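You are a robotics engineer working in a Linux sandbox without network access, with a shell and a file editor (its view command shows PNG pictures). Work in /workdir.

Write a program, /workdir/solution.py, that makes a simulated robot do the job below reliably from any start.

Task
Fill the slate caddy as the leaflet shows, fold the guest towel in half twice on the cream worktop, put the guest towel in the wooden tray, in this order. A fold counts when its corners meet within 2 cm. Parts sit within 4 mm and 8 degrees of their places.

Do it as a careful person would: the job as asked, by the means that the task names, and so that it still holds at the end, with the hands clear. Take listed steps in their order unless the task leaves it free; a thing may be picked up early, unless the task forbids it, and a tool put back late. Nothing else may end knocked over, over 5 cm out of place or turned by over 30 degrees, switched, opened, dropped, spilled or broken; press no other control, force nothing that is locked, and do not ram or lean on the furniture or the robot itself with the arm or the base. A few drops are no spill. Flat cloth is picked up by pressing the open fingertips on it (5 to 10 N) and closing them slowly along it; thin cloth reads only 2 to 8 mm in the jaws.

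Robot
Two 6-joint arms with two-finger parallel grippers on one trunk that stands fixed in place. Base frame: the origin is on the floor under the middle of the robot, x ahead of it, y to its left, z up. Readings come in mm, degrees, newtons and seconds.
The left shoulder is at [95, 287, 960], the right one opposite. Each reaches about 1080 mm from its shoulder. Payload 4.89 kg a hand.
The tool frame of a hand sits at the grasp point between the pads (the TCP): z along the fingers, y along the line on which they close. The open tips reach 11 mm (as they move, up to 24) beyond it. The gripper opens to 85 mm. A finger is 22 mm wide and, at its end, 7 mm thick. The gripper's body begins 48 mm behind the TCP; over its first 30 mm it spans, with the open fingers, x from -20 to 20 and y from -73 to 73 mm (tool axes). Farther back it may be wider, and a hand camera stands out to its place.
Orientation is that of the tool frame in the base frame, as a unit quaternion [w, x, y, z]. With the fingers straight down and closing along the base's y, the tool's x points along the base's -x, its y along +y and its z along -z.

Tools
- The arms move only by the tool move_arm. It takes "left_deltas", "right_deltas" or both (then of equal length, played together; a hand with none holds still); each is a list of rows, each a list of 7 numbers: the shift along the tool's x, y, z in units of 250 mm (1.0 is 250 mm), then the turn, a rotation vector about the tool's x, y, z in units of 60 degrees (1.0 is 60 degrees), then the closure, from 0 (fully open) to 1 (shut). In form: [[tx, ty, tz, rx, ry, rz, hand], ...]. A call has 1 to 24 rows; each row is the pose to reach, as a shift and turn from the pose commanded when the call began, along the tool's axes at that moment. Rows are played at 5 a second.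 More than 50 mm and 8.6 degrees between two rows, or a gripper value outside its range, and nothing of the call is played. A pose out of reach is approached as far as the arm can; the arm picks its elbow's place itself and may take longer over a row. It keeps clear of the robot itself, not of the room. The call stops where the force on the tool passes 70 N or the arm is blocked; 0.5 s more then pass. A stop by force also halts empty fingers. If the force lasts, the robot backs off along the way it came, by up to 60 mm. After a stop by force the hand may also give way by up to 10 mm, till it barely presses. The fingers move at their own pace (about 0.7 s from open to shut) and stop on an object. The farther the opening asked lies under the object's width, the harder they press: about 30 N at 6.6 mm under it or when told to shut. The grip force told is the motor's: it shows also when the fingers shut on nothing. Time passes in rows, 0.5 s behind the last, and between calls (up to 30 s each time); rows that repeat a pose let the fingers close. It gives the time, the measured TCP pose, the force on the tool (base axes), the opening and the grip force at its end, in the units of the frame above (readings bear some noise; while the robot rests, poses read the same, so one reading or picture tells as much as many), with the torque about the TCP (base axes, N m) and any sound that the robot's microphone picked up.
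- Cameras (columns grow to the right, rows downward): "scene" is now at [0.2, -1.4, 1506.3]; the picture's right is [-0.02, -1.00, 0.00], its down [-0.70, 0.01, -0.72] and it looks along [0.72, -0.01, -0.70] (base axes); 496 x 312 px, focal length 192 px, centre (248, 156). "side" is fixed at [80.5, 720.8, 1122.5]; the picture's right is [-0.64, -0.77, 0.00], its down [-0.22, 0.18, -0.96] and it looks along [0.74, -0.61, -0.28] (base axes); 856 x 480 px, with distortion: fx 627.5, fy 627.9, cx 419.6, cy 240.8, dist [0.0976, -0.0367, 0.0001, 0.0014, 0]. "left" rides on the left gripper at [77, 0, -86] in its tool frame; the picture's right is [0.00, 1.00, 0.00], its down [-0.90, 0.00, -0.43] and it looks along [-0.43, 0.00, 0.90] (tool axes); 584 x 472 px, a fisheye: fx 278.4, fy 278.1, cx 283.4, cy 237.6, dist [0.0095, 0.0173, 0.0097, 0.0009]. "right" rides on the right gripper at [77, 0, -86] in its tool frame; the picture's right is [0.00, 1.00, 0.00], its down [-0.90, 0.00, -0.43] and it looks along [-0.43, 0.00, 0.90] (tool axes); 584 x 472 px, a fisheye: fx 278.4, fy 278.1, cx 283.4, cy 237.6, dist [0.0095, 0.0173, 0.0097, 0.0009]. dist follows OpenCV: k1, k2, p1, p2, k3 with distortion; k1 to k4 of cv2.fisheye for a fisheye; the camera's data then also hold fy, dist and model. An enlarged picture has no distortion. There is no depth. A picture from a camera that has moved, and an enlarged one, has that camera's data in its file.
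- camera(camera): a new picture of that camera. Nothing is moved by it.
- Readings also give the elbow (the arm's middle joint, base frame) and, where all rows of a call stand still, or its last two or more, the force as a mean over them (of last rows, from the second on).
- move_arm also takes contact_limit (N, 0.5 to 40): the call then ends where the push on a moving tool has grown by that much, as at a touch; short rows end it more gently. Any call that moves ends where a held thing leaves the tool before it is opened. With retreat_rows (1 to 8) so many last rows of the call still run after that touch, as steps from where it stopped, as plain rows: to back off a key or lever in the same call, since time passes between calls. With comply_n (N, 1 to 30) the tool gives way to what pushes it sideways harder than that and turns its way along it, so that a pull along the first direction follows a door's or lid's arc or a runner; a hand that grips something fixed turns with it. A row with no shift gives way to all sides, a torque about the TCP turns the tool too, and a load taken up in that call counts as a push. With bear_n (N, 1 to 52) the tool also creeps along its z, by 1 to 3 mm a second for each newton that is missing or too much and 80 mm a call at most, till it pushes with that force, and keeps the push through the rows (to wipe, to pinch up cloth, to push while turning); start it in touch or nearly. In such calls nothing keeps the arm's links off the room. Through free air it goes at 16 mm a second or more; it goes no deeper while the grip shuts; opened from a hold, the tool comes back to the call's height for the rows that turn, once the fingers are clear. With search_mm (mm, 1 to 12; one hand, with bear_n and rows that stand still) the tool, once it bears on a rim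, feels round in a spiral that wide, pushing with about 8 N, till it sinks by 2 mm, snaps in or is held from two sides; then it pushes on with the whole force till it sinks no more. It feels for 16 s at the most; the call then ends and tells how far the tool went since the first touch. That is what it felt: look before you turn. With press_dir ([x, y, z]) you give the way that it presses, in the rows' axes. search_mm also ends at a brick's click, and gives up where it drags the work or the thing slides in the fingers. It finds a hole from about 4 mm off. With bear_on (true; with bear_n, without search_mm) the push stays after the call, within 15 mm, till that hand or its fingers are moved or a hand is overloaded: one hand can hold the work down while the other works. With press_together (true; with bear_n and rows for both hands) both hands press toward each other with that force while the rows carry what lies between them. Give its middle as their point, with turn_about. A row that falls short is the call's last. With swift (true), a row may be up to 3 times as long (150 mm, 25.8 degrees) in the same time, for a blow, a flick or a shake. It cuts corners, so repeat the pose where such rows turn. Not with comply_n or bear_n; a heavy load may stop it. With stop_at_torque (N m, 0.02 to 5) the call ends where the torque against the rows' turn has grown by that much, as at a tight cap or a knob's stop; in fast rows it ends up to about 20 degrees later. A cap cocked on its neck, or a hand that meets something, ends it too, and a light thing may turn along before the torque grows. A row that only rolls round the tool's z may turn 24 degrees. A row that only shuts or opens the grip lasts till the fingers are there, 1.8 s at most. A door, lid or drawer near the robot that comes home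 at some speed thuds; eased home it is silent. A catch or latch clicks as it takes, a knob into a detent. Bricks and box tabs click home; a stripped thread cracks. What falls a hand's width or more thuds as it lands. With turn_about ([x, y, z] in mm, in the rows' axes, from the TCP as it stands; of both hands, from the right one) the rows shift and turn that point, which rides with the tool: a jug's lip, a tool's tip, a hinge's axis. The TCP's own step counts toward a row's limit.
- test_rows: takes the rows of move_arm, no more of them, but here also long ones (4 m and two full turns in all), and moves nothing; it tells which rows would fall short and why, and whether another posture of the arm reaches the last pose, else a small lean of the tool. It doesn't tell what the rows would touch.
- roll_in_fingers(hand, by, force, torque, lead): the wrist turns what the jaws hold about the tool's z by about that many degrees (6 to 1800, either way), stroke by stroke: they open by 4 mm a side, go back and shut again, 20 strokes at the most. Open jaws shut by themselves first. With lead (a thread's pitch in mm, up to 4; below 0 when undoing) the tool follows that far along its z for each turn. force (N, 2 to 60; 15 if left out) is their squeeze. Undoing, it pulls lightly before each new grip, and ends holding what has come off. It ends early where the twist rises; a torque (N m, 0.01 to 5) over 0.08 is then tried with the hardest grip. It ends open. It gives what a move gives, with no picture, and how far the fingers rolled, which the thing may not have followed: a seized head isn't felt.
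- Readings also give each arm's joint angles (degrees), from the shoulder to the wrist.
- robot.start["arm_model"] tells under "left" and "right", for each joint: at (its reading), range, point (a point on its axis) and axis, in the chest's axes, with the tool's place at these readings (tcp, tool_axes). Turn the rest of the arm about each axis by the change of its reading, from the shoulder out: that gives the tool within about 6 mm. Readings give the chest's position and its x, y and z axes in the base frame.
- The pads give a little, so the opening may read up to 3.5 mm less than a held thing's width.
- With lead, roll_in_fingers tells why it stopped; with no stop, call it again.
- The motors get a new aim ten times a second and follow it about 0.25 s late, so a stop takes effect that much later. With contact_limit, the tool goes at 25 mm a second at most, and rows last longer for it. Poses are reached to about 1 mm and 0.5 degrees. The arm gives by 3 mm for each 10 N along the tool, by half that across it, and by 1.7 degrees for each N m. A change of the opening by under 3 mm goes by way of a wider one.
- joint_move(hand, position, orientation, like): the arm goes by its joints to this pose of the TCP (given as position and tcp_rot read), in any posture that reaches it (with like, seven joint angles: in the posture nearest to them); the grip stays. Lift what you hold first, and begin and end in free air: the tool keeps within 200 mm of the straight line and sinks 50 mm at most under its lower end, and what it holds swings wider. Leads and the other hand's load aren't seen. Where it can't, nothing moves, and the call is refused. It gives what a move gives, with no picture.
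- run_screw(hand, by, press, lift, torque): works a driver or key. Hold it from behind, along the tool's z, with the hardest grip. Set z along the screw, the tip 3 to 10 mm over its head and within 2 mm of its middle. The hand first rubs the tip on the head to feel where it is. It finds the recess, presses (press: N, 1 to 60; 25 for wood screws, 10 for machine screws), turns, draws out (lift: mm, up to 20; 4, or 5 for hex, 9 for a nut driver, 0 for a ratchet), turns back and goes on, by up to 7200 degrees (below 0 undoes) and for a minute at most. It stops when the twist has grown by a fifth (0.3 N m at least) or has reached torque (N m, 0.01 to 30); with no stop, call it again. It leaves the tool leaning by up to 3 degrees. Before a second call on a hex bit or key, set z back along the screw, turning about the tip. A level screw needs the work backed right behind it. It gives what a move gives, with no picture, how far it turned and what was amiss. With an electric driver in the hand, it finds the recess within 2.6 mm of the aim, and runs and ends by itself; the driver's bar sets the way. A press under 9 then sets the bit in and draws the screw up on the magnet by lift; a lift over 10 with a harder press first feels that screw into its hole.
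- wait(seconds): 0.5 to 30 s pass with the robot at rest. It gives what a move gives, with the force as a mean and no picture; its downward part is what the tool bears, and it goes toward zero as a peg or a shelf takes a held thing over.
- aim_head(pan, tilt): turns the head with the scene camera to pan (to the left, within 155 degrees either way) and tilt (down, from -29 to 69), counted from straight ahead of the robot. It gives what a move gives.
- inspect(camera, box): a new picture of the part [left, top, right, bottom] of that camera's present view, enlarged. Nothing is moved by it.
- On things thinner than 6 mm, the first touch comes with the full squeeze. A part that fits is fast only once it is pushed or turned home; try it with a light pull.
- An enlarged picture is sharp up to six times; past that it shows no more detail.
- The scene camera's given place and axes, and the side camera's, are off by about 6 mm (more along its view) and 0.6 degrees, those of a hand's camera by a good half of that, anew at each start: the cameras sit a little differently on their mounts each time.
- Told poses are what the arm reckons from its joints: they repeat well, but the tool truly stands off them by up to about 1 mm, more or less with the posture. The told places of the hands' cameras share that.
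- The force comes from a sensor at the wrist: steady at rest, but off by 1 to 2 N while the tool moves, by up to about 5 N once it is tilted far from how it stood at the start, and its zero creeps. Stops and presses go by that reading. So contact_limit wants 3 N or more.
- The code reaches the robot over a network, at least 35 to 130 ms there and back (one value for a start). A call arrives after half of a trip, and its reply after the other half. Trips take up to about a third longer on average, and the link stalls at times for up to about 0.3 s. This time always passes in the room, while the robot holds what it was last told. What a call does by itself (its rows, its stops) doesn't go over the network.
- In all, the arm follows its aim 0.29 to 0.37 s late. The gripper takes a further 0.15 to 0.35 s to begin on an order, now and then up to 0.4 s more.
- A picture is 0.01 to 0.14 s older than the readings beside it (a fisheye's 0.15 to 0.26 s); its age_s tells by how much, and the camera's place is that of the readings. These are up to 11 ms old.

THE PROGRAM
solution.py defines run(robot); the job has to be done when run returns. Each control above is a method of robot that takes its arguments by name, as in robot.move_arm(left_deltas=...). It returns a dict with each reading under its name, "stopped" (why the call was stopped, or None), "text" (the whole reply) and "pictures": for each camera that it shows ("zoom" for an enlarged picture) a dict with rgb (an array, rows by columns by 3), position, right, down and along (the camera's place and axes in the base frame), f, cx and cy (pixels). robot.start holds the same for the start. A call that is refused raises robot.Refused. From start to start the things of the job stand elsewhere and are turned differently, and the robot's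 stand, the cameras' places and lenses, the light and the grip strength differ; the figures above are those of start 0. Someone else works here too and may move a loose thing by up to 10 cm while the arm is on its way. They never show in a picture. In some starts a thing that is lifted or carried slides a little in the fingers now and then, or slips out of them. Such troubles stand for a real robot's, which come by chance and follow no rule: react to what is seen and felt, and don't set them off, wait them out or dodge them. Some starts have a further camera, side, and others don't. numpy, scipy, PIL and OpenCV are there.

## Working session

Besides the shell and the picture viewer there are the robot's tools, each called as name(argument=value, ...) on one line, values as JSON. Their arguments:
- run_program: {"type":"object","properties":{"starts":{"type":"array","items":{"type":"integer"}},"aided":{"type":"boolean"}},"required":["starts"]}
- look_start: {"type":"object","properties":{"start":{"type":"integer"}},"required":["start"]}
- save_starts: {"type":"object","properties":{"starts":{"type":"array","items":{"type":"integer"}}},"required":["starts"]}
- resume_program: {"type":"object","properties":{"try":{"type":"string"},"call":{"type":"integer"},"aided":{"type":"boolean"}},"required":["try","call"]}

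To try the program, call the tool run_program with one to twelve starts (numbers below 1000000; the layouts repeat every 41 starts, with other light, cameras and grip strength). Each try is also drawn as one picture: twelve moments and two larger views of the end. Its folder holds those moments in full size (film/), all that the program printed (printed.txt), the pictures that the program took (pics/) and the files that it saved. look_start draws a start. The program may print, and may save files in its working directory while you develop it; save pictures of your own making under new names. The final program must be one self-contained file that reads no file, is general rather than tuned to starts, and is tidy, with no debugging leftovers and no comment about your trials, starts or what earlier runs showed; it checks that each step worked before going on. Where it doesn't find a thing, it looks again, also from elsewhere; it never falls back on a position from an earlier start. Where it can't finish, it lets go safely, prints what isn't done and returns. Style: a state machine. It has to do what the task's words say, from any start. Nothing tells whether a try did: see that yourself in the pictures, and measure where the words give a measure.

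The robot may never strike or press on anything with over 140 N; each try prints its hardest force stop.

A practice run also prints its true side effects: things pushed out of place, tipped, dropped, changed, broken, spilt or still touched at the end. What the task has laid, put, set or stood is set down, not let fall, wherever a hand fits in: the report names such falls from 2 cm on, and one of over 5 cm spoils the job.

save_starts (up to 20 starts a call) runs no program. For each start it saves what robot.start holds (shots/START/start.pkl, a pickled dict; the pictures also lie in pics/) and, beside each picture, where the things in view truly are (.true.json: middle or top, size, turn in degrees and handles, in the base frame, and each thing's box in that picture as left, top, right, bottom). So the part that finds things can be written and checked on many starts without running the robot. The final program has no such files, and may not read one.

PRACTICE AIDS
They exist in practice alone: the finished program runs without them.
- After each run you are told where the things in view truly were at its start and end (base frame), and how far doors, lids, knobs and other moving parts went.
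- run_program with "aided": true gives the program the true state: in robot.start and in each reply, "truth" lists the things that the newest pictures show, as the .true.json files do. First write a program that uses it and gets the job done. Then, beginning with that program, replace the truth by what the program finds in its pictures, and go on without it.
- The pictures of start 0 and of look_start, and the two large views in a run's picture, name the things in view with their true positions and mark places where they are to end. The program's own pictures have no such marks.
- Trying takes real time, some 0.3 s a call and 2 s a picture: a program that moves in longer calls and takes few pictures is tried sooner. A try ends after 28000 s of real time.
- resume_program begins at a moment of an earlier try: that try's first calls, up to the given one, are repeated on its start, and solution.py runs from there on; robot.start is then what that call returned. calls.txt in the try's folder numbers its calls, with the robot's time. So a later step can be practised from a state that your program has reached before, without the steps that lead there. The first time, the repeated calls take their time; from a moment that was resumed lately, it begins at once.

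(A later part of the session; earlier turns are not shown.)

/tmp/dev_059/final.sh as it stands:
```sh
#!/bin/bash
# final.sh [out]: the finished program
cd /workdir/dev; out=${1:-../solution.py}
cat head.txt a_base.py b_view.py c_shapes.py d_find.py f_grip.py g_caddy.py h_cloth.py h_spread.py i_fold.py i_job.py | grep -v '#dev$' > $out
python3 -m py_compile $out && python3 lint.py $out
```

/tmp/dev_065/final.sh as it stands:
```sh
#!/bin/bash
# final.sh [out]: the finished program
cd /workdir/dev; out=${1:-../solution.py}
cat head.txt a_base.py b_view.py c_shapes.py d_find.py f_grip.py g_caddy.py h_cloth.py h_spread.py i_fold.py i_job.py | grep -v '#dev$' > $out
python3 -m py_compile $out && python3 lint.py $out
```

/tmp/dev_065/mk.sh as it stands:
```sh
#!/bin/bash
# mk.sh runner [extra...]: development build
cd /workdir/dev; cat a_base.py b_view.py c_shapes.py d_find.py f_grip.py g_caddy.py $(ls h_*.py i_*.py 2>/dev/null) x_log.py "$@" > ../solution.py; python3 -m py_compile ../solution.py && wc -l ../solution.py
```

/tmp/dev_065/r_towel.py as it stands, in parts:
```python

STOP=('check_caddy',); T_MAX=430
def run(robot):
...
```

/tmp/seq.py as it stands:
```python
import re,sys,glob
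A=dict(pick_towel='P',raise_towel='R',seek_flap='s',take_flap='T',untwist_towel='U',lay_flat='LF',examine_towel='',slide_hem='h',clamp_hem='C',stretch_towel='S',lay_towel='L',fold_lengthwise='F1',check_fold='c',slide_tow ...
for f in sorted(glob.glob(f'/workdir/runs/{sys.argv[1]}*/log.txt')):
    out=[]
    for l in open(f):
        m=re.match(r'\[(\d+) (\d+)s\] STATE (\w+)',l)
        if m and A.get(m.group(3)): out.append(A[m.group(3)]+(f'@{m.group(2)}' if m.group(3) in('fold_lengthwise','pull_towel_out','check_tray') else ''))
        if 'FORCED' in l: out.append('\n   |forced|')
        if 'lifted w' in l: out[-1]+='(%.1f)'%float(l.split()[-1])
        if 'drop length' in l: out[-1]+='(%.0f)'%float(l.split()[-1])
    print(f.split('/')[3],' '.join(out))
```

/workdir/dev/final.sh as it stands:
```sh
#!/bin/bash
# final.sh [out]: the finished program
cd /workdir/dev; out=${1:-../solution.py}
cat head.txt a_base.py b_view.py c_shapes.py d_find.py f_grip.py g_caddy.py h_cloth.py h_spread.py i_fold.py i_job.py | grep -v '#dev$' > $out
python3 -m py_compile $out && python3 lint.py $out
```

```bash
cd /workdir; cat dev/i_fold.py dev/h_cloth.py
```

```text
# ----------------------------------------------------------------------------
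# States: folding the towel and putting it in the tray
# ----------------------------------------------------------------------------

HALF_LENGTH, HALF_WIDTH = 200.0, 140.0
OVERHANG = 23.0
FAR_RELEASE = ((0, 0, 0), (0, 22, 20), (0, 42, 60), (0, 42, 140))


class Sheet:
    """The folded towel as the head sees it: the four straight edges of its outline, and where they meet."""

    def __init__(self, view, height):
        low, high = (lying_outline(view, TABLE_Z + z).flat for z in (2, height))
        away = heading(wrap(cv2.minAreaRect(low.astype(np.float32))[2], 90))
        edges = {}
        for name, out in (("near", -away), ("far", away), ("left", across(away)), ("right", -across(away))):
            flat = high if name == "far" else low
            depth, along = flat @ out, flat @ across(out)
            points = flat[(depth > depth.mean()) & (np.abs(along - (along.max() + along.min()) / 2) < 0.36 * np.ptp(along))]
            edges[name] = straight_line(points)
        self.corners = {hand: crossing(edges["near"], edges[hand]) for hand in HANDS}
        self.far_corners = {hand: crossing(edges["far"], edges[hand]) for hand in HANDS}
        self.near = np.mean(list(self.corners.values()), axis=0)
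        self.along = unit(self.corners["left"] - self.corners["right"])
        self.away = -across(self.along)
        self.widths = np.array([dist(*corners.values()) for corners in (self.corners, self.far_corners)])
        self.lengths = np.array([dist(self.corners[hand], self.far_corners[hand]) for hand in HANDS])
        self.roughness = max(scatter for _, _, scatter in edges.values())

    @property
    def skew(self):
        return bearing(self.away)


class Folding(Spreading):
    """The towel is folded with its corners over the worktop's front edge, where level fingers can clamp them."""

    sheet = None

    def see_towel(self):
        """Finds the lying towel, wherever it is, and returns a closer view of it."""
        view = self.eyes.zoom(lying_outline(self.overlook(), TABLE_Z).points.mean(axis=0), 480)
        S.keep('sheet%d'%self.folds,view); S.tw('sheet') #dev
        return view

    def sweep(self, *places, **options):
        """Moves both hands with the towel between them; a place holds an x and y for each hand, and a height."""
        self.move({hand: [self.spread_pose(hand, at(xy[hand], z)) for xy, z in places] for hand in HANDS}, **options)
        if not self.has_cloth(*HANDS):
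            raise Trouble("the towel slipped from the fingers")

    def in_line(self, x):
        return {hand: (self.front + x, self.arms.aim[hand].p[1]) for hand in HANDS}

    def lay_towel(self):
        """Draws the towel's lower half out on the worktop and finds its two corners."""
        self.sweep((self.in_line(10), SPREAD_Z), step=12, hold=5)
        self.sweep(*[(self.in_line(x), z) for x, z in ((20, 1160), (100, 1135), (160, 1100), (265, 985))], step=22, hold=3)
        view = self.eyes.zoom(np.array([self.front + 60, self.fold_y, TABLE_Z]), 480)
        S.keep('laid',view); S.tw('laid') #dev
        outline = lying_outline(view, TABLE_Z + 2)
        corners = {hand: outline.corner_near(self.in_line(35)[hand], 60) for hand in HANDS}
        note('hems',[c and (c.p,c.angle) for c in corners.values()]) #dev
        if None in corners.values() or abs(dist(*(corner.p for corner in corners.values())) - TOWEL_WIDTH) > 14:
            return self.lay_flat
        self.hem = {hand: corner.p[:2] for hand, corner in corners.items()}
        return self.fold_lengthwise

    def fold_lengthwise(self):
        """Brings the held corners back onto the lying ones. Let go, a corner falls over by what the fingers held.

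        The upper layer is turned a little to the left, since the inner layer of the second fold comes out longer.
        """
        shift = np.mean([self.hem[hand][1] - self.arms.aim[hand].p[1] for hand in HANDS]) + 6
        ends = {hand: np.array([self.hem[hand][0] + 31 - 2.5 * INWARD[hand], self.arms.aim[hand].p[1] + shift])
                for hand in HANDS}
        self.sweep(*[({hand: end + (x, 0) for hand, end in ends.items()}, z)
                     for x, z in ((195, 960), (105, 890), (35, 820), (0, 783))], step=22, hold=2)
        S.snap(); S.tw('held down') #dev
        self.set_gap(40, *HANDS)
        self.move({hand: self.arms.aim[hand].moved([-20, 0, 45]) for hand in HANDS}, step=15)
        self.folds = 1
        return self.check_fold

    def is_neat(self, sheet):
        """Whether the outline is that of the towel folded so many times; corners that are apart make it larger or askew."""
        width = TOWEL_WIDTH + 5 if self.folds == 1 else HALF_WIDTH
        return (max(abs(sheet.widths - width)) < 18 and -25 < min(sheet.lengths) - HALF_LENGTH
                and max(sheet.lengths) - HALF_LENGTH < 18 and sheet.roughness < 6)

    def misplacement(self, sheet):
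        """How far the towel's near left corner is from its place before the worktop's edge."""
        return np.array([self.front - OVERHANG, self.fold_y + TOWEL_WIDTH / 2]) - sheet.corners["left"]

    def check_fold(self):
        self.sheet = sheet = Sheet(self.see_towel(), 15 * self.folds)
        note('sheet',list(sheet.corners.values()),list(sheet.far_corners.values()),'w',sheet.widths,'l',sheet.lengths,'skew',sheet.skew,'rough',sheet.roughness) #dev
        if not self.is_neat(sheet) or self.misses > 2:
            return self.pull_towel_out
        x, y = self.misplacement(sheet)
        if self.folds == 1 and -3 < x < 10 and abs(y) < 20 and abs(sheet.skew) < 1.5:
            return self.fold_across
        if self.folds == 2 and -6 < x < 16 and abs(y) < 40 and abs(sheet.skew) < 10:
            return self.stow_towel
        return self.slide_towel

    def slide_towel(self):
        """Slides the folded towel square to the worktop's edge, with its corners over it."""
        sheet = self.sheet
        self.slide(sheet.near, sheet.away, sheet.corners["left"] + self.misplacement(sheet) - (0, sheet.widths[0] / 2), 100)
        return self.check_fold

    def fold_ways(self, near, far, bow):
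        """The arcs on which the two hands take the right edge over onto the left one.

        The far hand bows by so many degrees as it comes down, so that the edge that it holds lies over.
        """
        sheet, (left, right) = self.sheet, map(self.sheet.corners.get, HANDS)
        starts = np.array([self.front - 28, right[1] + 14]), right + 183 * sheet.away + 33 * sheet.along
        ends = starts[0] + left - right + (8, -18), left + 174 * sheet.away - (63 - bow / 2) * sheet.along
        ways = {near: [], far: []}
        for angle in (0, 20, 45, 70, 90, 110, 135, 160, 180):
            (cos, sin), share = heading(angle), angle / 180
            clamp, pinch = (start + (end - start) * (1 - cos) / 2 for start, end in zip(starts, ends))
            lean = (0, 7 * (1 - share) - bow * max(0.0, -cos))
            level = Pose(at(clamp, TABLE_Z + 3 + 100 * sin + 23 * share), angle - 90, (86, 0), 0)
            ways[near].append(within_reach(near, level, spare=0.0))
            ways[far].append(within_reach(far, Pose(at(pinch, TABLE_Z + 35 + 80 * sin + 14 * share), 0, lean, 0)))
        return ways

    def fold_merit(self, near, far, bow):
        """Rates a way to make the second fold by the room for the arms, how level the clamp stays, and the bow."""
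        ways = self.fold_ways(near, far, bow)
        last = [within_reach(far, ways[far][-1].moved(shift).but(gap=26)) for shift in FAR_RELEASE]
        pairs = [{near: a, far: b} for a, b in zip(ways[near] + ways[near][-1:] * len(last), ways[far] + last)]
        rooms = [clearance(*map(pair.get, HANDS)) for pair in pairs] + [room_for(far, pose, self.things()) for pose in last]
        return min(8.0, *rooms) + (ways[near][0].slant + ways[near][-1].slant / 2) + bow / 12

    def fold_across(self):
        """One hand clamps the two right corners, the other pinches the first fold's end, and both turn the half over."""
        arms = self.arms
        near, far, bow = max(((*hands, bow) for hands in (HANDS, HANDS[::-1]) for bow in (36, 24, 12, 0)),
                             key=lambda choice: self.fold_merit(*choice))
        ways = self.fold_ways(near, far, bow)
        note('near',near,'bow',bow,self.fold_merit(near,far,bow)-140,ways[near][-1].slant) #dev
        drift = at(18 * self.sheet.along, 0)
        pinch = ways[far][0].but(gap=44).moved(-drift)
        self.travel({far: pinch.lifted(790), near: READY[near].but(gap=44)})
        if not self.clamp_layers(near, ways[near][0].but(gap=44)):
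            return self.check_fold
        self.pinch(far, pinch, 10, 5, drift)
        if not self.has_cloth(*HANDS):
            return self.put_towel_down
        for legs in (slice(1, 5), slice(5, None)):
            self.move({hand: way[legs] for hand, way in ways.items()}, step=20, hold=2)
        S.st('down'); S.keep('down',self.eyes.zoom(np.array([self.front + 80, self.fold_y, TABLE_Z]), 480)); S.tw('down') #dev
        self.folds = 2
        self.set_gap(26, far)
        self.move({far: [within_reach(far, arms.aim[far].moved(shift)) for shift in FAR_RELEASE[1:]]}, step=25)
        self.park(far)
        self.move({near: arms.aim[near].moved(UP * 6).but(gap=22)}, rows=2)
        return self.draw_towel_in

    def draw_towel_in(self):
        """Finishes the folding by sliding the towel wholly onto the worktop, where it lies flat to be checked."""
        sheet = Sheet(self.see_towel(), 15 * self.folds)
        if self.is_neat(sheet):
            self.slide(sheet.near, sheet.away, np.array([self.front + 22, sheet.near[1]]), 100)
        return self.check_fold

    def clamp_layers(self, hand, pose):
        """Clamps the overhanging corners of the folded towel. Returns whether the fingers hold them all."""
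        self.reach_in({hand: pose})
        self.set_gap(0, hand)
        S.snap(); S.st('clamp'); note('clamped',S.near(self.arms.aim[hand].p,self.arms.aim[hand].R)) #dev
        if self.arms.width(hand) > 3.2 * self.folds:
            self.misses = 0
            return True
        self.misses += 1
        self.set_gap(pose.gap, hand)
        return False

    def over_tray(self, x, y, z, slant=78.0, roll=0.0):
        """The right hand's pose so far along and across the tray, with the towel that it holds in line with the tray."""
        angle = wrap(bearing(self.tray.R[:, 0]), 180)
        p = self.tray.p[:2] + x * heading(angle) + y * across(heading(angle))
        return within_reach("right", Pose(at(p, z), 90 + angle + roll, slant * heading(angle), 0), spare=0.0)

    def stow_towel(self):
        """Clamps the four corners and lifts the towel with level fingers, so that its layers do not shift."""
        if track([self.eyes.zoom(self.tray.p, 700)], self.tray, self.things()) < LIKELY:
            self.look_around(self.tray)
            self.park()
        pose = Pose([self.front - 28, self.sheet.corners["left"][1] - 20, TABLE_Z + 10], 90, (86, 0), 60)
        self.travel({"right": READY["right"].but(gap=pose.gap)})
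        if not self.clamp_layers("right", pose):
            return self.check_fold
        pose = pose.but(lean=(78, 0), gap=0)
        self.move({"right": [pose.moved(shift) for shift in ((5, 0, 40), (45, 0, 120), (130, 0, 190), (170, 0, 235))]},
                  step=20)
        return self.carry_towel

    def carry_towel(self):
        """Takes the towel over the tray, and makes sure that the tray is still there."""
        start = self.arms.aim["right"]
        track([self.eyes.zoom(self.tray.p, 700)], self.tray, self.things())
        self.move({"right": self.over_tray(100, 5, 985)}, step=25, hold=4)
        view, before = self.eyes.zoom(self.tray.p, 700), self.tray.p
        track([view], self.tray, self.things())
        note('tray',dist(before,self.tray.p),S.err(self.tray),self.arms.width('right')); S.keep('over',view) #dev
        if not self.has_cloth("right"):
            return self.put_towel_down
        if dist(before, self.tray.p) > 10:
            self.move({"right": start}, step=25)
            return self.carry_towel
        return self.lay_in_tray

    def lay_in_tray(self):
        """Lays the towel down from its far end on, and tips the fingers so that the corners come right down."""
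        way = ((85, 5, 945), (45, 16, 910), (-40, 36, 850), (-90, 44, 810), (-98, 48, 795, 66, 6), (-95, 53, 782, 47, 16))
        self.move({"right": [self.over_tray(*place) for place in way]}, step=15, hold=2)
        S.st('in'); S.keep('in',self.eyes.zoom(self.tray.p, 480)); S.tw('in') #dev
        self.set_gap(26, "right")
        return self.check_tray

    def check_tray(self):
        """Checks that the towel has kept its folded size and that the tray's rim shows all round it."""
        view = self.see_towel()
        outline = lying_outline(view, TABLE_Z + 20)
        width, length = sorted(cv2.minAreaRect(outline.flat.astype(np.float32))[1])
        wood = patches(grown(view.coloured("tray"), -1), join=20) or [np.zeros((1, 2))]
        rim = cv2.convexHull(wood[0].astype(np.float32))
        inside = np.mean([cv2.pointPolygonTest(rim, pixel, True) > -6 for pixel in view.project(outline.points).tolist()])
        note('in tray',width,length,inside) #dev
        self.stowed = inside > 0.85 and abs(width - HALF_WIDTH) < 28 and -20 < length - HALF_LENGTH < 50
        return self.check_caddy if self.stowed else self.pull_towel_out

    def put_towel_down(self):
        """Frees the hands: a towel that hangs is laid out, and one that lies is let go."""
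        if any(self.has_cloth(hand) and self.arms.aim[hand].p[2] > 880 for hand in HANDS):
            return self.drop_towel
        self.release(*HANDS)
        return self.examine_towel


# ----------------------------------------------------------------------------
# Seeing the towel
# ----------------------------------------------------------------------------

TOWEL_WIDTH = 272.0
LEVEL = np.eye(3)[:2]


def cloth_pixels(view):
    """The pixels that show the towel; bluish grey counts only beside its full colour."""
    tinted = view.coloured("towel")
    core = tinted & (view.tints[..., :2] @ unit(TINTS["towel"]) > 0.37)
    return grown(tinted & grown(grown(core, -1), 3), 1)


def straight_line(points):
    """The middle and the direction, from first to last, of a line through these points, and their scatter about it."""
    middle = points.mean(axis=0)
    _, spreads, axes = np.linalg.svd(points - middle, full_matrices=False)
    return middle, axes[0] * np.sign(axes[0] @ (points[-1] - points[0])), spreads[1] / np.sqrt(len(points))


def crossing(first, second):
    """Where two lines meet; each is given by a point and a direction."""
    steps = np.linalg.lstsq(np.column_stack([first[1], -second[1]]), second[0] - first[0], rcond=None)[0]
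    return first[0] + steps[0] * first[1]


class Corner:
    """A point of an outline with the two edges that leave it, and how far each runs straight."""

    def __init__(self, p, edges, lengths):
        self.p, self.edges, self.lengths = p, np.array(edges), np.array(lengths)

    @property
    def angle(self):
        return np.degrees(np.arccos(np.clip(self.edges[0] @ self.edges[1], -1, 1)))

    @property
    def inward(self):
        return unit(self.edges.sum(axis=0))


class Outline:
    """The outline of the largest patch of a mask, as it falls on a plane; it has a point for each mm."""

    def __init__(self, view, mask, origin, axes):
        self.eye, self.origin, self.axes = view.origin, np.array(origin, float), np.array(axes)
        contours, _ = cv2.findContours(mask.astype(np.uint8), cv2.RETR_EXTERNAL, cv2.CHAIN_APPROX_NONE)
        pixels = max(contours, key=cv2.contourArea, default=np.zeros((1, 1, 2)))[:, 0].astype(float)
        if len(pixels) < 100:
            raise Trouble("the towel is not in view")
        rays, normal = view.rays(ndimage.gaussian_filter1d(pixels, 1.0, axis=0, mode="wrap")), np.cross(*self.axes)
        depths = np.clip((self.origin - self.eye) @ normal / (rays @ normal), 50, 2000)
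        flat = (self.eye + rays * depths[:, None] - self.origin) @ self.axes.T
        self.area = cv2.contourArea(flat.astype(np.float32), oriented=True)
        flat, self.area = flat[::1 if self.area > 0 else -1], abs(self.area)
        lengths = np.cumsum(np.linalg.norm(flat - np.roll(flat, 1, axis=0), axis=1))
        self.flat = np.column_stack([np.interp(np.arange(lengths[-1]), lengths, values, period=lengths[-1])
                                     for values in flat.T])
        self.points = self.origin + self.flat @ self.axes
        self.clear = view.shows(view.project(self.points), 5.0) & ~hidden(view, self.points, None, ())

    def run(self, index, first, last):
        """The indices from first to last, counted along the outline from this index."""
        return (index + np.arange(first, last, np.sign(last - first))) % len(self.flat)

    def tips(self, scale, widest):
        """The indices at which the outline, taken at this scale, is pointed, with an angle under widest."""
        ahead, behind = (np.roll(self.flat, shift, axis=0) - self.flat for shift in (-scale, scale))
        angles = np.degrees(np.arctan2(behind[:, 1], behind[:, 0]) - np.arctan2(ahead[:, 1], ahead[:, 0])) % 360
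        sharpest = ndimage.minimum_filter1d(angles, 2 * scale + 1, mode="wrap")
        return [index for index in np.flatnonzero((angles == sharpest) & (angles < widest)) if self.clear[index]]

    def tip(self, index, scale):
        """The outline's point at this index with the chords that leave it."""
        ends = self.points[(index + np.array([scale, -scale])) % len(self.flat)]
        return Corner(self.points[index], [unit(end - self.points[index]) for end in ends], (scale, scale))

    def corner(self, index, longest):
        """Where the straight stretches on both sides of a tip meet."""
        lines = []
        for way in (1, -1):
            for length in range(longest, 10, -4):
                run = self.run(index, 3 * way, length * way)
                middle, edge, scatter = straight_line(self.flat[run])
                if scatter < 0.6 and self.clear[run].all():
                    break
            lines.append((middle, edge, length))
        _, edges, lengths = map(np.array, zip(*lines))
        p = crossing(*lines)
        p = p if dist(p, self.flat[index]) < 6 else self.flat[index]
        return Corner(self.origin + p @ self.axes, edges @ self.axes, lengths)

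    def flat_corners(self):
        """The square corners with long straight edges."""
        corners = [self.corner(index, 44) for index in self.tips(20, 125)]
        return [corner for corner in corners if 76 < corner.angle < 108 and corner.lengths.min() > 30]

    def corner_near(self, xy, reach):
        """The square corner that is nearest to this place, or None."""
        corners = [self.corner(index, 44) for index in self.tips(20, 125)]
        return min((corner for corner in corners if dist(corner.p[:2], xy) < reach),
                   key=lambda corner: dist(corner.p[:2], xy), default=None)


def shows_towel(view):
    return (cloth_pixels(view) & view.past_arms(80.0)).sum() > 1500


def lying_outline(view, z):
    return Outline(view, cloth_pixels(view) & view.past_arms(80.0), UP * z, LEVEL)


def is_hem(left, right):
    """Whether a short edge runs straight between these corners and faces the robot."""
    along = unit(left.p - right.p)
    return (abs(dist(left.p, right.p) - TOWEL_WIDTH - 3) < 14 and along[1] > 0.75
            and min((right.edges @ along).max(), (left.edges @ -along).max()) > 0.97
            and min(left.inward[0], right.inward[0]) > 0)


def hanging_outline(view, top, facing=None):
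    """The outline on an upright plane through top, which faces the camera unless another way is given."""
    facing = unit((top - view.origin)[:2]) if facing is None else facing
    mask = cloth_pixels(view)
    labels, _ = ndimage.label(mask)
    pixels = view.project(top + np.mgrid[-40:41:10, -40:41:10, -300:-100:10].reshape(3, -1).T)
    seen = view.sample(pixels[view.shows(pixels)].round(), labels.astype(np.float32)).astype(int)
    return Outline(view, mask & (labels == np.bincount(seen[seen > 0], minlength=1).argmax()), top,
                   [at(across(facing), 0), UP])


class Flap:
    """A corner that stands out from the hanging towel: its place p and the direction of its lower edge."""

    def __init__(self, eyes, corners):
        rays = [unit(corner.p - eye) for eye, corner in zip(eyes, corners)]
        steps = np.linalg.lstsq(np.column_stack([rays[0], -rays[1]]), eyes[1] - eyes[0], rcond=None)[0]
        ends = [eye + step * ray for eye, step, ray in zip(eyes, steps, rays)]
        self.p, self.doubt = np.mean(ends, axis=0), dist(*ends)
        lower = [min(corner.edges, key=lambda edge: edge[2]) for corner in corners]
        edge = np.cross(*(np.cross(ray, edge) for ray, edge in zip(rays, lower)))
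        self.edge = unit(edge * (edge @ lower[0]))

    def fits_under(self, top, deepest):
        """Whether it hangs far enough under top for the hands to draw the cloth taut, and no deeper than this."""
        depth, aside = top[2] - self.p[2], dist(top[:2], self.p[:2])
        return self.doubt < 10 and 185 < depth < deepest and aside < 150 and self.edge[2] > -0.68


def side_corners(outline, top):
    """The sharp corners at the sides of the hanging towel, about as far below its top as its short edge is long."""
    corners = []
    for index in outline.tips(12, 135):
        corner = outline.corner(index, 28)
        low, high = np.argsort(corner.edges[:, 2])
        if (120 < top[2] - corner.p[2] < 330 and corner.angle < 122 and corner.edges[high, 2] > 0.6
                and -0.8 < corner.edges[low, 2] < 0.4 and corner.lengths[low] > 12):
            corners.append(corner)
    return corners
```

```bash
cd /workdir; cat dev/r_towel.py; grep -n "def across" -A6 dev/a_base.py; grep -n "def bearing" -A4 dev/a_base.py; sed -i 's/T_MAX=430/T_MAX=430/' dev/r_towel.py; dev/mk.sh r_towel.py
```

```text
STOP=('check_caddy',); T_MAX=430
def run(robot):
    global S
    S=Spy(robot); J=Job(S); S.job=J
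    J.choose_part=J.pick_towel; J.read_leaflet=J.note_parts=lambda v:None; Job.part=None
    J.run(); note('end',time.time()-S.t0)
42:def across(v):
43-    return np.array([-v[1], v[0]])
44-
45-
46-def at(xy, z):
47-    return np.array([xy[0], xy[1], z], float)
48-
34:def bearing(v):
35-    return float(np.degrees(np.arctan2(v[1], v[0])))
36-
37-
38-def wrap(angle, period=360.0):
2788 ../solution.py
```

run_program(starts=[97], aided=true)

```text
start 97: the program ran to its end; ended at 430 s after 259 calls; force stops 0; side effects: none; picture: runs/070_start97/film.png
truly, at the start (base frame, mm): slate caddy middle [812.0, 121.0, 753.0], turned -65.0 degrees; mini shampoo middle [766.0, 257.0, 780.0], turned -122.0 degrees; mini conditioner middle [685.0, 415.0, 780.0], turned -39.0 degrees; mini lotion middle [978.0, 281.0, 780.0], turned 178.0 degrees; mini shower gel middle [640.0, 325.0, 780.0], turned -84.0 degrees; guest soap middle [784.0, 331.0, 770.0], turned 118.0 degrees; dental kit middle [675.0, 260.0, 782.0], turned 166.0 degrees; guest towel middle [769.0, -167.0, 762.0], its own corners [[787.0, -79.0, 743.0], [725.0, -202.0, 743.0], [732.0, -306.0, 757.0], [831.0, -111.0, 744.0]], 26% lying open; cream worktop top [955.0, -100.0, 740.0], turned -90.0 degrees; towel tray top [770.0, -435.0, 746.0], turned -90.0 degrees; wooden tray middle [770.0, -435.0, 751.0], turned -90.0 degrees
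truly, at the end (base frame, mm): slate caddy middle [812.0, 121.0, 753.0], turned -65.0 degrees; mini shampoo middle [766.0, 257.0, 780.0], turned -122.0 degrees; mini conditioner middle [685.0, 415.0, 780.0], turned -39.0 degrees; mini lotion middle [978.0, 281.0, 780.0], turned 178.0 degrees; mini shower gel middle [640.0, 325.0, 780.0], turned -84.0 degrees; guest soap middle [784.0, 331.0, 770.0], turned 118.0 degrees; dental kit middle [675.0, 260.0, 782.0], turned 166.0 degrees; guest towel middle [724.0, -84.0, 752.0], its own corners [[628.0, -19.0, 762.0], [629.0, -14.0, 754.0], [623.0, -21.0, 749.0], [622.0, -25.0, 743.0]], 27% lying open; cream worktop top [955.0, -100.0, 740.0], turned -90.0 degrees; towel tray top [770.0, -435.0, 746.0], turned -90.0 degrees; wooden tray middle [770.0, -435.0, 751.0], turned -90.0 degrees; leaflet middle [1135.0, -41.0, 873.0], turned -91.0 degrees
```

```bash
cd /workdir; python3 /tmp/seq.py 070; cat runs/070_start97/printed.txt | head
```

```text
070_start97 P(4.3) R s T U P(4.0) R s T U h C S L F1@345 c c F2 c
```

```bash
cd /workdir; dev/final.sh /tmp/final_C.py; sed -n 1,450p /tmp/final_C.py
```

```text
UNUSED local find_top view 575
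UNUSED local edges eye 692
UNUSED local edges eye 716
lines 2630 long []
"""Fills the slate caddy as the leaflet shows, folds the guest towel twice and puts it in the wooden tray.

The job is a state machine (class Job, at the end): each state does one step, checks it by sight or touch and
returns the next state. Lengths are in mm and angles in degrees, in the robot's base frame.
"""

from collections import Counter
from copy import copy
from functools import cached_property
from itertools import chain, islice, permutations, product

import cv2
import numpy as np
from scipy import ndimage
from scipy.optimize import least_squares
from scipy.spatial.distance import cdist
from scipy.spatial.transform import Rotation

HANDS = ("left", "right")
UP = np.array([0.0, 0.0, 1.0])


class Trouble(Exception):
    """A step did not work."""


def unit(v):
    v = np.asarray(v, float)
    return v / max(np.linalg.norm(v), 1e-9)


def dist(a, b):
    return float(np.linalg.norm(np.asarray(a, float) - np.asarray(b, float)))


def heading(degrees):
    return np.array([np.cos(np.radians(degrees)), np.sin(np.radians(degrees))])


def bearing(v):
    return float(np.degrees(np.arctan2(v[1], v[0])))


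def wrap(angle, period=360.0):
    return (angle + period / 2) % period - period / 2


def across(v):
    return np.array([-v[1], v[0]])


def at(xy, z):
    return np.array([xy[0], xy[1], z], float)


def turn(rotvec_degrees):
    return Rotation.from_rotvec(np.asarray(rotvec_degrees, float), degrees=True).as_matrix()


def spin(degrees):
    c, s = heading(degrees)
    return np.array([[c, -s, 0], [s, c, 0], [0, 0, 1.0]])


# ----------------------------------------------------------------------------
# Poses and kinematics
# ----------------------------------------------------------------------------

FINGERS_DOWN = np.diag([-1.0, 1.0, -1.0])
ARM_BASE = {"left": np.array([60.0, 420.0, 960.0]), "right": np.array([60.0, -420.0, 960.0])}
INWARD = {"left": -1.0, "right": 1.0}
UPPER_ARM, FOREARM, WRIST_SIDE, WRIST_OUT, WRIST_TO_TCP = 425.0, 392.1, 133.3, 99.7, 242.0
CAMERA_ON_HAND = np.array([77.0, 0.0, -86.0])
FULL_OPENING = 85.0


class Pose:
    """A place of the TCP with the fingers' direction and opening.

    The fingers point down and are turned by yaw (at 0 they close along y and the hand's
    camera looks ahead); then they lean toward the level vector lean by its length in degrees.
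    """

    def __init__(self, p, yaw=0.0, lean=(0.0, 0.0), gap=FULL_OPENING):
        self.p = np.array(p, float)
        self.yaw = float(yaw)
        self.lean = np.array(lean, float)
        self.gap = float(gap)

    @classmethod
    def from_matrix(cls, p, matrix, gap=FULL_OPENING):
        z = matrix[:, 2]
        lean = unit(z[:2]) * np.degrees(np.arccos(np.clip(-z[2], -1, 1)))
        level = turn([lean[1], -lean[0], 0]).T @ matrix
        return cls(p, bearing(-level[:, 0]), lean, gap)

    @property
    def R(self):
        return turn([self.lean[1], -self.lean[0], 0]) @ spin(self.yaw) @ FINGERS_DOWN

    @property
    def slant(self):
        return float(np.linalg.norm(self.lean))

    def but(self, **changes):
        values = dict(p=self.p, yaw=self.yaw, lean=self.lean, gap=self.gap)
        values.update(changes)
        return Pose(**values)

    def moved(self, shift):
        return self.but(p=self.p + shift)

    def backed(self, length):
        return self.moved(-length * self.R[:, 2])

    def lifted(self, z):
        return self.but(p=at(self.p, z))

    def toward(self, other, t):
        return Pose(self.p + (other.p - self.p) * t, self.yaw + (other.yaw - self.yaw) * t,
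                    self.lean + (other.lean - self.lean) * t, self.gap + (other.gap - self.gap) * t)


def outward(hand, p):
    """The direction, in degrees, in which the arm lies when its hand is over p."""
    d = np.asarray(p)[:2] - ARM_BASE[hand][:2]
    side = np.arcsin(min(1.0, WRIST_SIDE / np.linalg.norm(d)))
    return bearing(d) - INWARD[hand] * np.degrees(side)


def unwound(hand, p, yaw, period=360.0):
    """The equivalent yaw that twists the wrist least."""
    middle = outward(hand, p)
    return middle + wrap(yaw - middle, period)


def posture(hand, pose, spare=8.0):
    """The arm's joints in the base frame (elbow and three at the wrist), or None out of reach."""
    R, base = pose.R, ARM_BASE[hand]
    z = R[:, 2]
    wrist3 = pose.p - WRIST_TO_TCP * z
    if dist(wrist3[:2], base[:2]) < 2 * WRIST_SIDE:
        return None
    u = at(heading(outward(hand, wrist3)), 0)
    n = at(across(u), 0)
    if abs(z @ n) > 0.94:
        return None
    axis = unit(np.cross(z, n))
    wrist2 = wrist3 - WRIST_OUT * axis
    wrist1 = wrist2 - INWARD[hand] * WRIST_SIDE * n
    r, h = (wrist1 - base) @ u, wrist1[2] - base[2]
    span = np.hypot(r, h)
    if not 200 < span < UPPER_ARM + FOREARM - spare:
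        return None
    roll = np.degrees(np.arctan2(np.cross(axis, -R[:, 0]) @ z, -axis @ R[:, 0]))
    if abs(roll) > 168 or abs(pose.yaw - outward(hand, wrist3) + roll) > 90:
        return None
    rise = np.arctan2(h, r) + np.arccos((span ** 2 + UPPER_ARM ** 2 - FOREARM ** 2) / (2 * span * UPPER_ARM))
    elbow = base + UPPER_ARM * (np.cos(rise) * u + np.sin(rise) * UP)
    forearm = np.degrees(np.arctan2((wrist1 - elbow) @ u, (wrist1 - elbow)[2])) % 360
    if forearm + np.degrees(np.arctan2(axis[2], axis @ u)) > 269:
        return None
    return elbow, wrist1, wrist2, wrist3


def reachable(hand, *poses, spare=8.0):
    return all(posture(hand, pose, spare) is not None for pose in poses)


def within_reach(hand, pose, spare=10.0):
    """The pose, leant as little as it takes to reach it: outward, unless its fingers lie level, or else downward."""
    ways = [heading(outward(hand, pose.p))] * (pose.slant < 62) + [-unit(pose.lean)]
    for way in ways:
        for tilt in range(0, 62, 2):
            leant = pose.but(lean=pose.lean + way * tilt)
            if reachable(hand, leant, spare=spare):
                return leant
    raise Trouble(f"the {hand} hand does not reach {pose.p.round()}")


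def limbs(hand, pose):
    """Balls (middles and radii) that cover the upper arm, the hand, the wrist and the forearm."""
    joints = posture(hand, pose, spare=0.0)
    if joints is None:
        return None
    elbow, wrist1, wrist2, wrist3 = joints
    _, y, z = pose.R.T
    half = pose.gap / 2 + 6
    aside = 138 * unit(wrist2 - wrist1)
    rods = [(ARM_BASE[hand] + aside, elbow + aside, 92)]
    rods += [(pose.p + 12 * z + side * half * y, pose.p - 45 * z + side * half * y, 13) for side in (-1, 1)]
    rods += [(pose.p - 70 * z - 52 * y, pose.p - 70 * z + 52 * y, 22),
             (pose.p - 105 * z, wrist3 - 20 * z, 45),
             (pose.p - 115 * z, pose.p + pose.R @ CAMERA_ON_HAND, 22),
             (wrist3, wrist2 + 20 * unit(wrist2 - wrist3), 48),
             (wrist2, wrist1 + 20 * unit(wrist1 - wrist2), 48),
             (wrist1, elbow, 48)]
    middles = np.concatenate([np.linspace(a, b, 10) for a, b, _ in rods])
    return middles, np.repeat([radius for _, _, radius in rods], 10)


def clearance(left, right):
    """The room between the two arms at these poses; negative if they meet or do not reach."""
    a, b = limbs("left", left), limbs("right", right)
    if a is None or b is None:
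        return -100.0
    return float((np.linalg.norm(a[0][:, None] - b[0][None], axis=2) - a[1][:, None] - b[1][None]).min())


def tip_length(gap):
    """How far the fingertips stand out beyond the TCP at this opening."""
    return float(np.interp(gap, [0, 20, 35, 51, 68, 85], [24.3, 23.9, 22.8, 20.5, 16.7, 11.0]))


# ----------------------------------------------------------------------------
# Moving
# ----------------------------------------------------------------------------

class Arms:
    """Turns poses in the base frame into the robot's rows and keeps its latest readings."""

    def __init__(self, robot):
        self.robot = robot
        self.readings = robot.start
        self.aim = {}
        for hand in HANDS:
            squeezing = self.readings[hand + "_finger_force"] > 3
            self.aim[hand] = self.measured(hand).but(gap=0 if squeezing else min(self.width(hand), FULL_OPENING))

    def measured(self, hand):
        w, x, y, z = self.readings[hand + "_tcp_rot"]
        pose = Pose.from_matrix(self.readings[hand + "_position"], Rotation.from_quat([x, y, z, w]).as_matrix())
        return pose.but(yaw=unwound(hand, pose.p, pose.yaw), gap=self.width(hand))

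    def width(self, hand):
        return self.readings[hand + "_grip_width"]

    def wait(self, seconds):
        self.readings = self.robot.wait(seconds=seconds)

    def is_off(self, hand):
        pose, aim = self.measured(hand), self.aim[hand]
        return dist(pose.p, aim.p) > 25 or Rotation.from_matrix(pose.R.T @ aim.R).magnitude() > 0.12

    def resync(self, hand):
        """Takes the measured pose as the one from which the next rows count."""
        pose, old = self.measured(hand), self.aim[hand]
        self.aim[hand] = pose.but(yaw=old.yaw + wrap(pose.yaw - old.yaw), gap=old.gap)

    def ease(self, hand):
        """Takes an arm back from the end of its reach or of its wrist's roll."""
        now = self.aim[hand]
        if not reachable(hand, now, spare=0.0):
            middle = outward(hand, now.p)
            self.move({hand: within_reach(hand, now.moved(UP * 40).but(yaw=np.clip(now.yaw, middle - 150, middle + 150)))})

    def play(self, rows, **options):
        """Plays lists of poses, one pose a row. Returns why it was stopped, or None."""
        count = max(len(poses) for poses in rows.values())
        rows = {hand: poses + poses[-1:] * (count - len(poses)) for hand, poses in rows.items()}
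        for first in range(0, count, 24):
            deltas = {}
            for hand, poses in rows.items():
                origin, back = self.aim[hand].p, self.aim[hand].R.T
                deltas[hand + "_deltas"] = [
                    [*(back @ (pose.p - origin) / 250).tolist(),
                     *(Rotation.from_matrix(back @ pose.R).as_rotvec(degrees=True) / 60).tolist(),
                     float(np.clip(1 - pose.gap / FULL_OPENING, 0, 1))] for pose in poses[first:first + 24]]
            self.readings = self.robot.move_arm(**deltas, **options)
            stopped = self.readings["stopped"]
            yielding = "bear_n" in options
            short = False
            for hand, poses in rows.items():
                self.aim[hand] = poses[first:first + 24][-1]
                short |= self.is_off(hand) and not (stopped or yielding)
                self.resync(hand)
            if short:
                raise Trouble("an arm fell short of its pose")
            if stopped:
                return stopped
        return None

    def move(self, goals, step=46.0, rows=1, hold=0, **options):
        """Moves hands together along straight legs; goals holds a pose or a list of poses for each hand."""
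        legs = {hand: [self.aim[hand]] + (way if isinstance(way, list) else [way]) for hand, way in goals.items()}
        count = max(len(way) for way in legs.values())
        legs = {hand: way + way[-1:] * (count - len(way)) for hand, way in legs.items()}
        played = {hand: [] for hand in legs}
        for k in range(1, count):
            n = rows
            for way in legs.values():
                a, b = way[k - 1], way[k]
                angle = np.hypot(b.yaw - a.yaw, dist(a.lean, b.lean))
                n = max(n, int(np.ceil(dist(a.p, b.p) / step)), int(np.ceil(angle / 7.5)))
            for hand, way in legs.items():
                played[hand] += [way[k - 1].toward(way[k], j / n) for j in range(1, n + 1)]
        return self.play({hand: poses + poses[-1:] * hold for hand, poses in played.items()}, **options)


# ----------------------------------------------------------------------------
# Cameras
# ----------------------------------------------------------------------------
TABLE_Z = 740.0
WORK_AREA = np.array([[540.0, -640.0], [1250.0, 820.0]])

# Each colour as log(red / green) and log(blue / green), less those of the worktop.
TINTS = {"dental kit": (-0.53, -0.33), "soap": (0.0, -0.03), "shower gel": (-0.95, 0.03),
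         "lotion": (0.35, 0.12), "conditioner": (0.26, 0.62), "shampoo": (0.2, -0.95),
         "caddy": (-0.08, 0.13), "leaflet": (-0.08, 0.13), "tray": (0.37, -0.34),
         "towel": (-0.35, 0.33), "worktop": (0.0, 0.0)}


class Camera:
    """What is learnt of a camera: how it is shifted and turned on its mount, and the worktop's colour in it."""

    def __init__(self):
        self.error = np.zeros(6)
        self.white = None


class View:
    """A picture with its camera, the arms as screens before it, and the area (two corners) where things can be."""

    def __init__(self, camera, picture, screens=(), area=WORK_AREA):
        self.camera, self.screens, self.area = camera, list(screens), area
        self.rgb = picture["rgb"]
        self.told_origin = np.array(picture["position"], float)
        along = unit(picture["along"])
        right = unit(np.cross(picture["down"], along))
        self.told_axes = np.column_stack([right, np.cross(along, right), along])
        self.focal = np.array([picture["f"], picture.get("fy", picture["f"])])
        self.middle = np.array([picture["cx"], picture["cy"]]) - 0.5
        self.fisheye = np.array(picture["dist"][:4]) if picture.get("model") == "fisheye" else None
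        self.size = np.array(self.rgb.shape[1::-1])
        self.smooth = cv2.GaussianBlur(self.rgb.astype(np.float32), (0, 0), 0.7)
        if camera.white is None:
            camera.white = self.worktop_colour()

    def worktop_colour(self):
        """The commonest colour among the lighter ones on the worktop."""
        pixels = self.project(np.mgrid[660:950:8, -500:550:8, TABLE_Z:TABLE_Z + 1].reshape(3, -1).T)
        colours = self.sample(pixels[self.shows(pixels)]) + 4
        green = np.percentile(colours[:, 1], 60)
        colours = colours[colours[:, 1] > 0.8 * green]
        return np.median(colours / colours[:, 1:2], axis=0) * green - 4

    @property
    def origin(self):
        return self.told_origin + self.told_axes @ self.camera.error[:3]

    @property
    def axes(self):
        return self.told_axes @ turn(self.camera.error[3:])

    def bent(self, angle):
        return angle * (1 + sum(k * angle ** (2 * i + 2) for i, k in enumerate(self.fisheye)))

    def project(self, points):
        v = (np.asarray(points, float) - self.origin) @ self.axes
        if self.fisheye is None:
            flat = v[..., :2] / np.maximum(v[..., 2:], 1.0)
        else:
            off = np.linalg.norm(v[..., :2], axis=-1, keepdims=True) + 1e-9
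            flat = v[..., :2] / off * self.bent(np.arctan2(off, v[..., 2:]))
        return flat * self.focal + self.middle

    def rays(self, pixels):
        flat = (np.asarray(pixels, float) - self.middle) / self.focal
        off = np.linalg.norm(flat, axis=-1, keepdims=True) + 1e-9
        if self.fisheye is None:
            angle = np.arctan(off)
        else:
            angles = np.linspace(0, 1.6, 400)
            angle = np.interp(off, self.bent(angles), angles)
        return np.concatenate([flat / off * np.sin(angle), np.cos(angle)], axis=-1) @ self.axes.T

    def on_level(self, pixels, z):
        """Where these pixels lie if they are at the height z."""
        rays = self.rays(pixels)
        return self.origin + rays * (z - self.origin[2]) / np.minimum(rays[..., 2:], -1e-3)

    def shows(self, pixels, margin=3.0):
        inside = np.all((pixels > margin) & (pixels < self.size - 1 - margin), axis=-1)
        if self.fisheye is not None:
            inside &= np.linalg.norm((pixels - self.middle) / self.focal, axis=-1) < 1.05
        return inside

    def sample(self, pixels, image=None):
        image = self.smooth if image is None else image
        flat = np.asarray(pixels, np.float32).reshape(-1, 2)
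        padded = np.resize(flat, (-(-len(flat) // 512) or 1, 512, 2))
        values = cv2.remap(image, padded, None, cv2.INTER_LINEAR, borderMode=cv2.BORDER_REPLICATE)
        return values.reshape(-1, *image.shape[2:])[:len(flat)].reshape(*np.shape(pixels)[:-1], *image.shape[2:])

    def grain(self, p):
        """The size of a pixel at this place, in mm."""
        return dist(p, self.origin) / self.focal[0]

    @cached_property
    def tints(self):
        """Each pixel's two tints, and the log of its brightness against the worktop's."""
        logs = np.log((cv2.GaussianBlur(self.smooth, (0, 0), 0.7) + 4) / (self.camera.white + 4))
        return np.dstack([logs[..., 0] - logs[..., 1], logs[..., 2] - logs[..., 1], logs.mean(axis=2)])

    def coloured(self, name):
        """The pixels that have this thing's colour."""
        tint, light = np.array(TINTS[name]), self.tints[..., 2]
        strength = np.linalg.norm(tint)
        if name == "worktop":
            return np.all(np.abs(self.tints[..., :2]) < (0.035, 0.05), axis=2) & (light > -0.4)
        if name == "soap":
            return np.all(np.abs(self.tints[..., :2] - tint) < (0.07, 0.09), axis=2) & (light > -1.0)
        along, aside = self.tints[..., :2] @ unit(tint), np.abs(self.tints[..., :2] @ across(unit(tint)))
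        if strength < 0.2:
            return (along > 0.04) & (along < 0.24) & (aside < 0.08) & (light < -0.3)
        return (along > min(0.55 * strength, 0.25)) & (aside < 0.02 + 0.25 * along) & (light > -2.0)

    def past_arms(self, overhang):
        """The pixels that look past the arms at the area where things can be, or so far before its front."""
        pixels = np.mgrid[2:self.size[1]:4, 2:self.size[0]:4][::-1].transpose(1, 2, 0)
        spots = self.on_level(pixels, TABLE_Z + 5)
        low, high = self.area[0] - (overhang, 0), self.area[1]
        mask = self.shows(pixels) & np.all((spots[..., :2] > low) & (spots[..., :2] < high), axis=2)
        for screen in self.screens:
            mask[mask] = ~screen.hides(self.origin, spots[mask])
        return cv2.resize(mask.astype(np.uint8), tuple(self.size), interpolation=cv2.INTER_NEAREST) > 0

    @cached_property
    def work_area(self):
        return self.past_arms(0.0)

    @cached_property
    def edge_field(self):
        """The sharp edges as vectors of twice their angle, nearly 1 long where they stand out of the grain."""
        logs = np.log(self.smooth + 25)
        logs -= cv2.GaussianBlur(logs, (0, 0), 3.5)
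        gx, gy = (cv2.Sobel(logs, cv2.CV_32F, *order) / 8 for order in ((1, 0), (0, 1)))
        field = np.dstack([(gx * gx - gy * gy).mean(axis=2), (2 * gx * gy).mean(axis=2)])
        field = cv2.GaussianBlur(field, (0, 0), 0.8)
        power = np.linalg.norm(field, axis=2, keepdims=True)
        return (field / (power + 10 * np.percentile(power[self.rgb.min(axis=2) > 30], 35) + 1e-6)).astype(np.float32)


# ----------------------------------------------------------------------------
# Shapes, and fitting them to the edges in pictures
# ----------------------------------------------------------------------------

def stroke(a, b, spacing=2.5):
    """Points along a straight edge, each followed by the edge's direction."""
    a, b = np.array(a, float), np.array(b, float)
```

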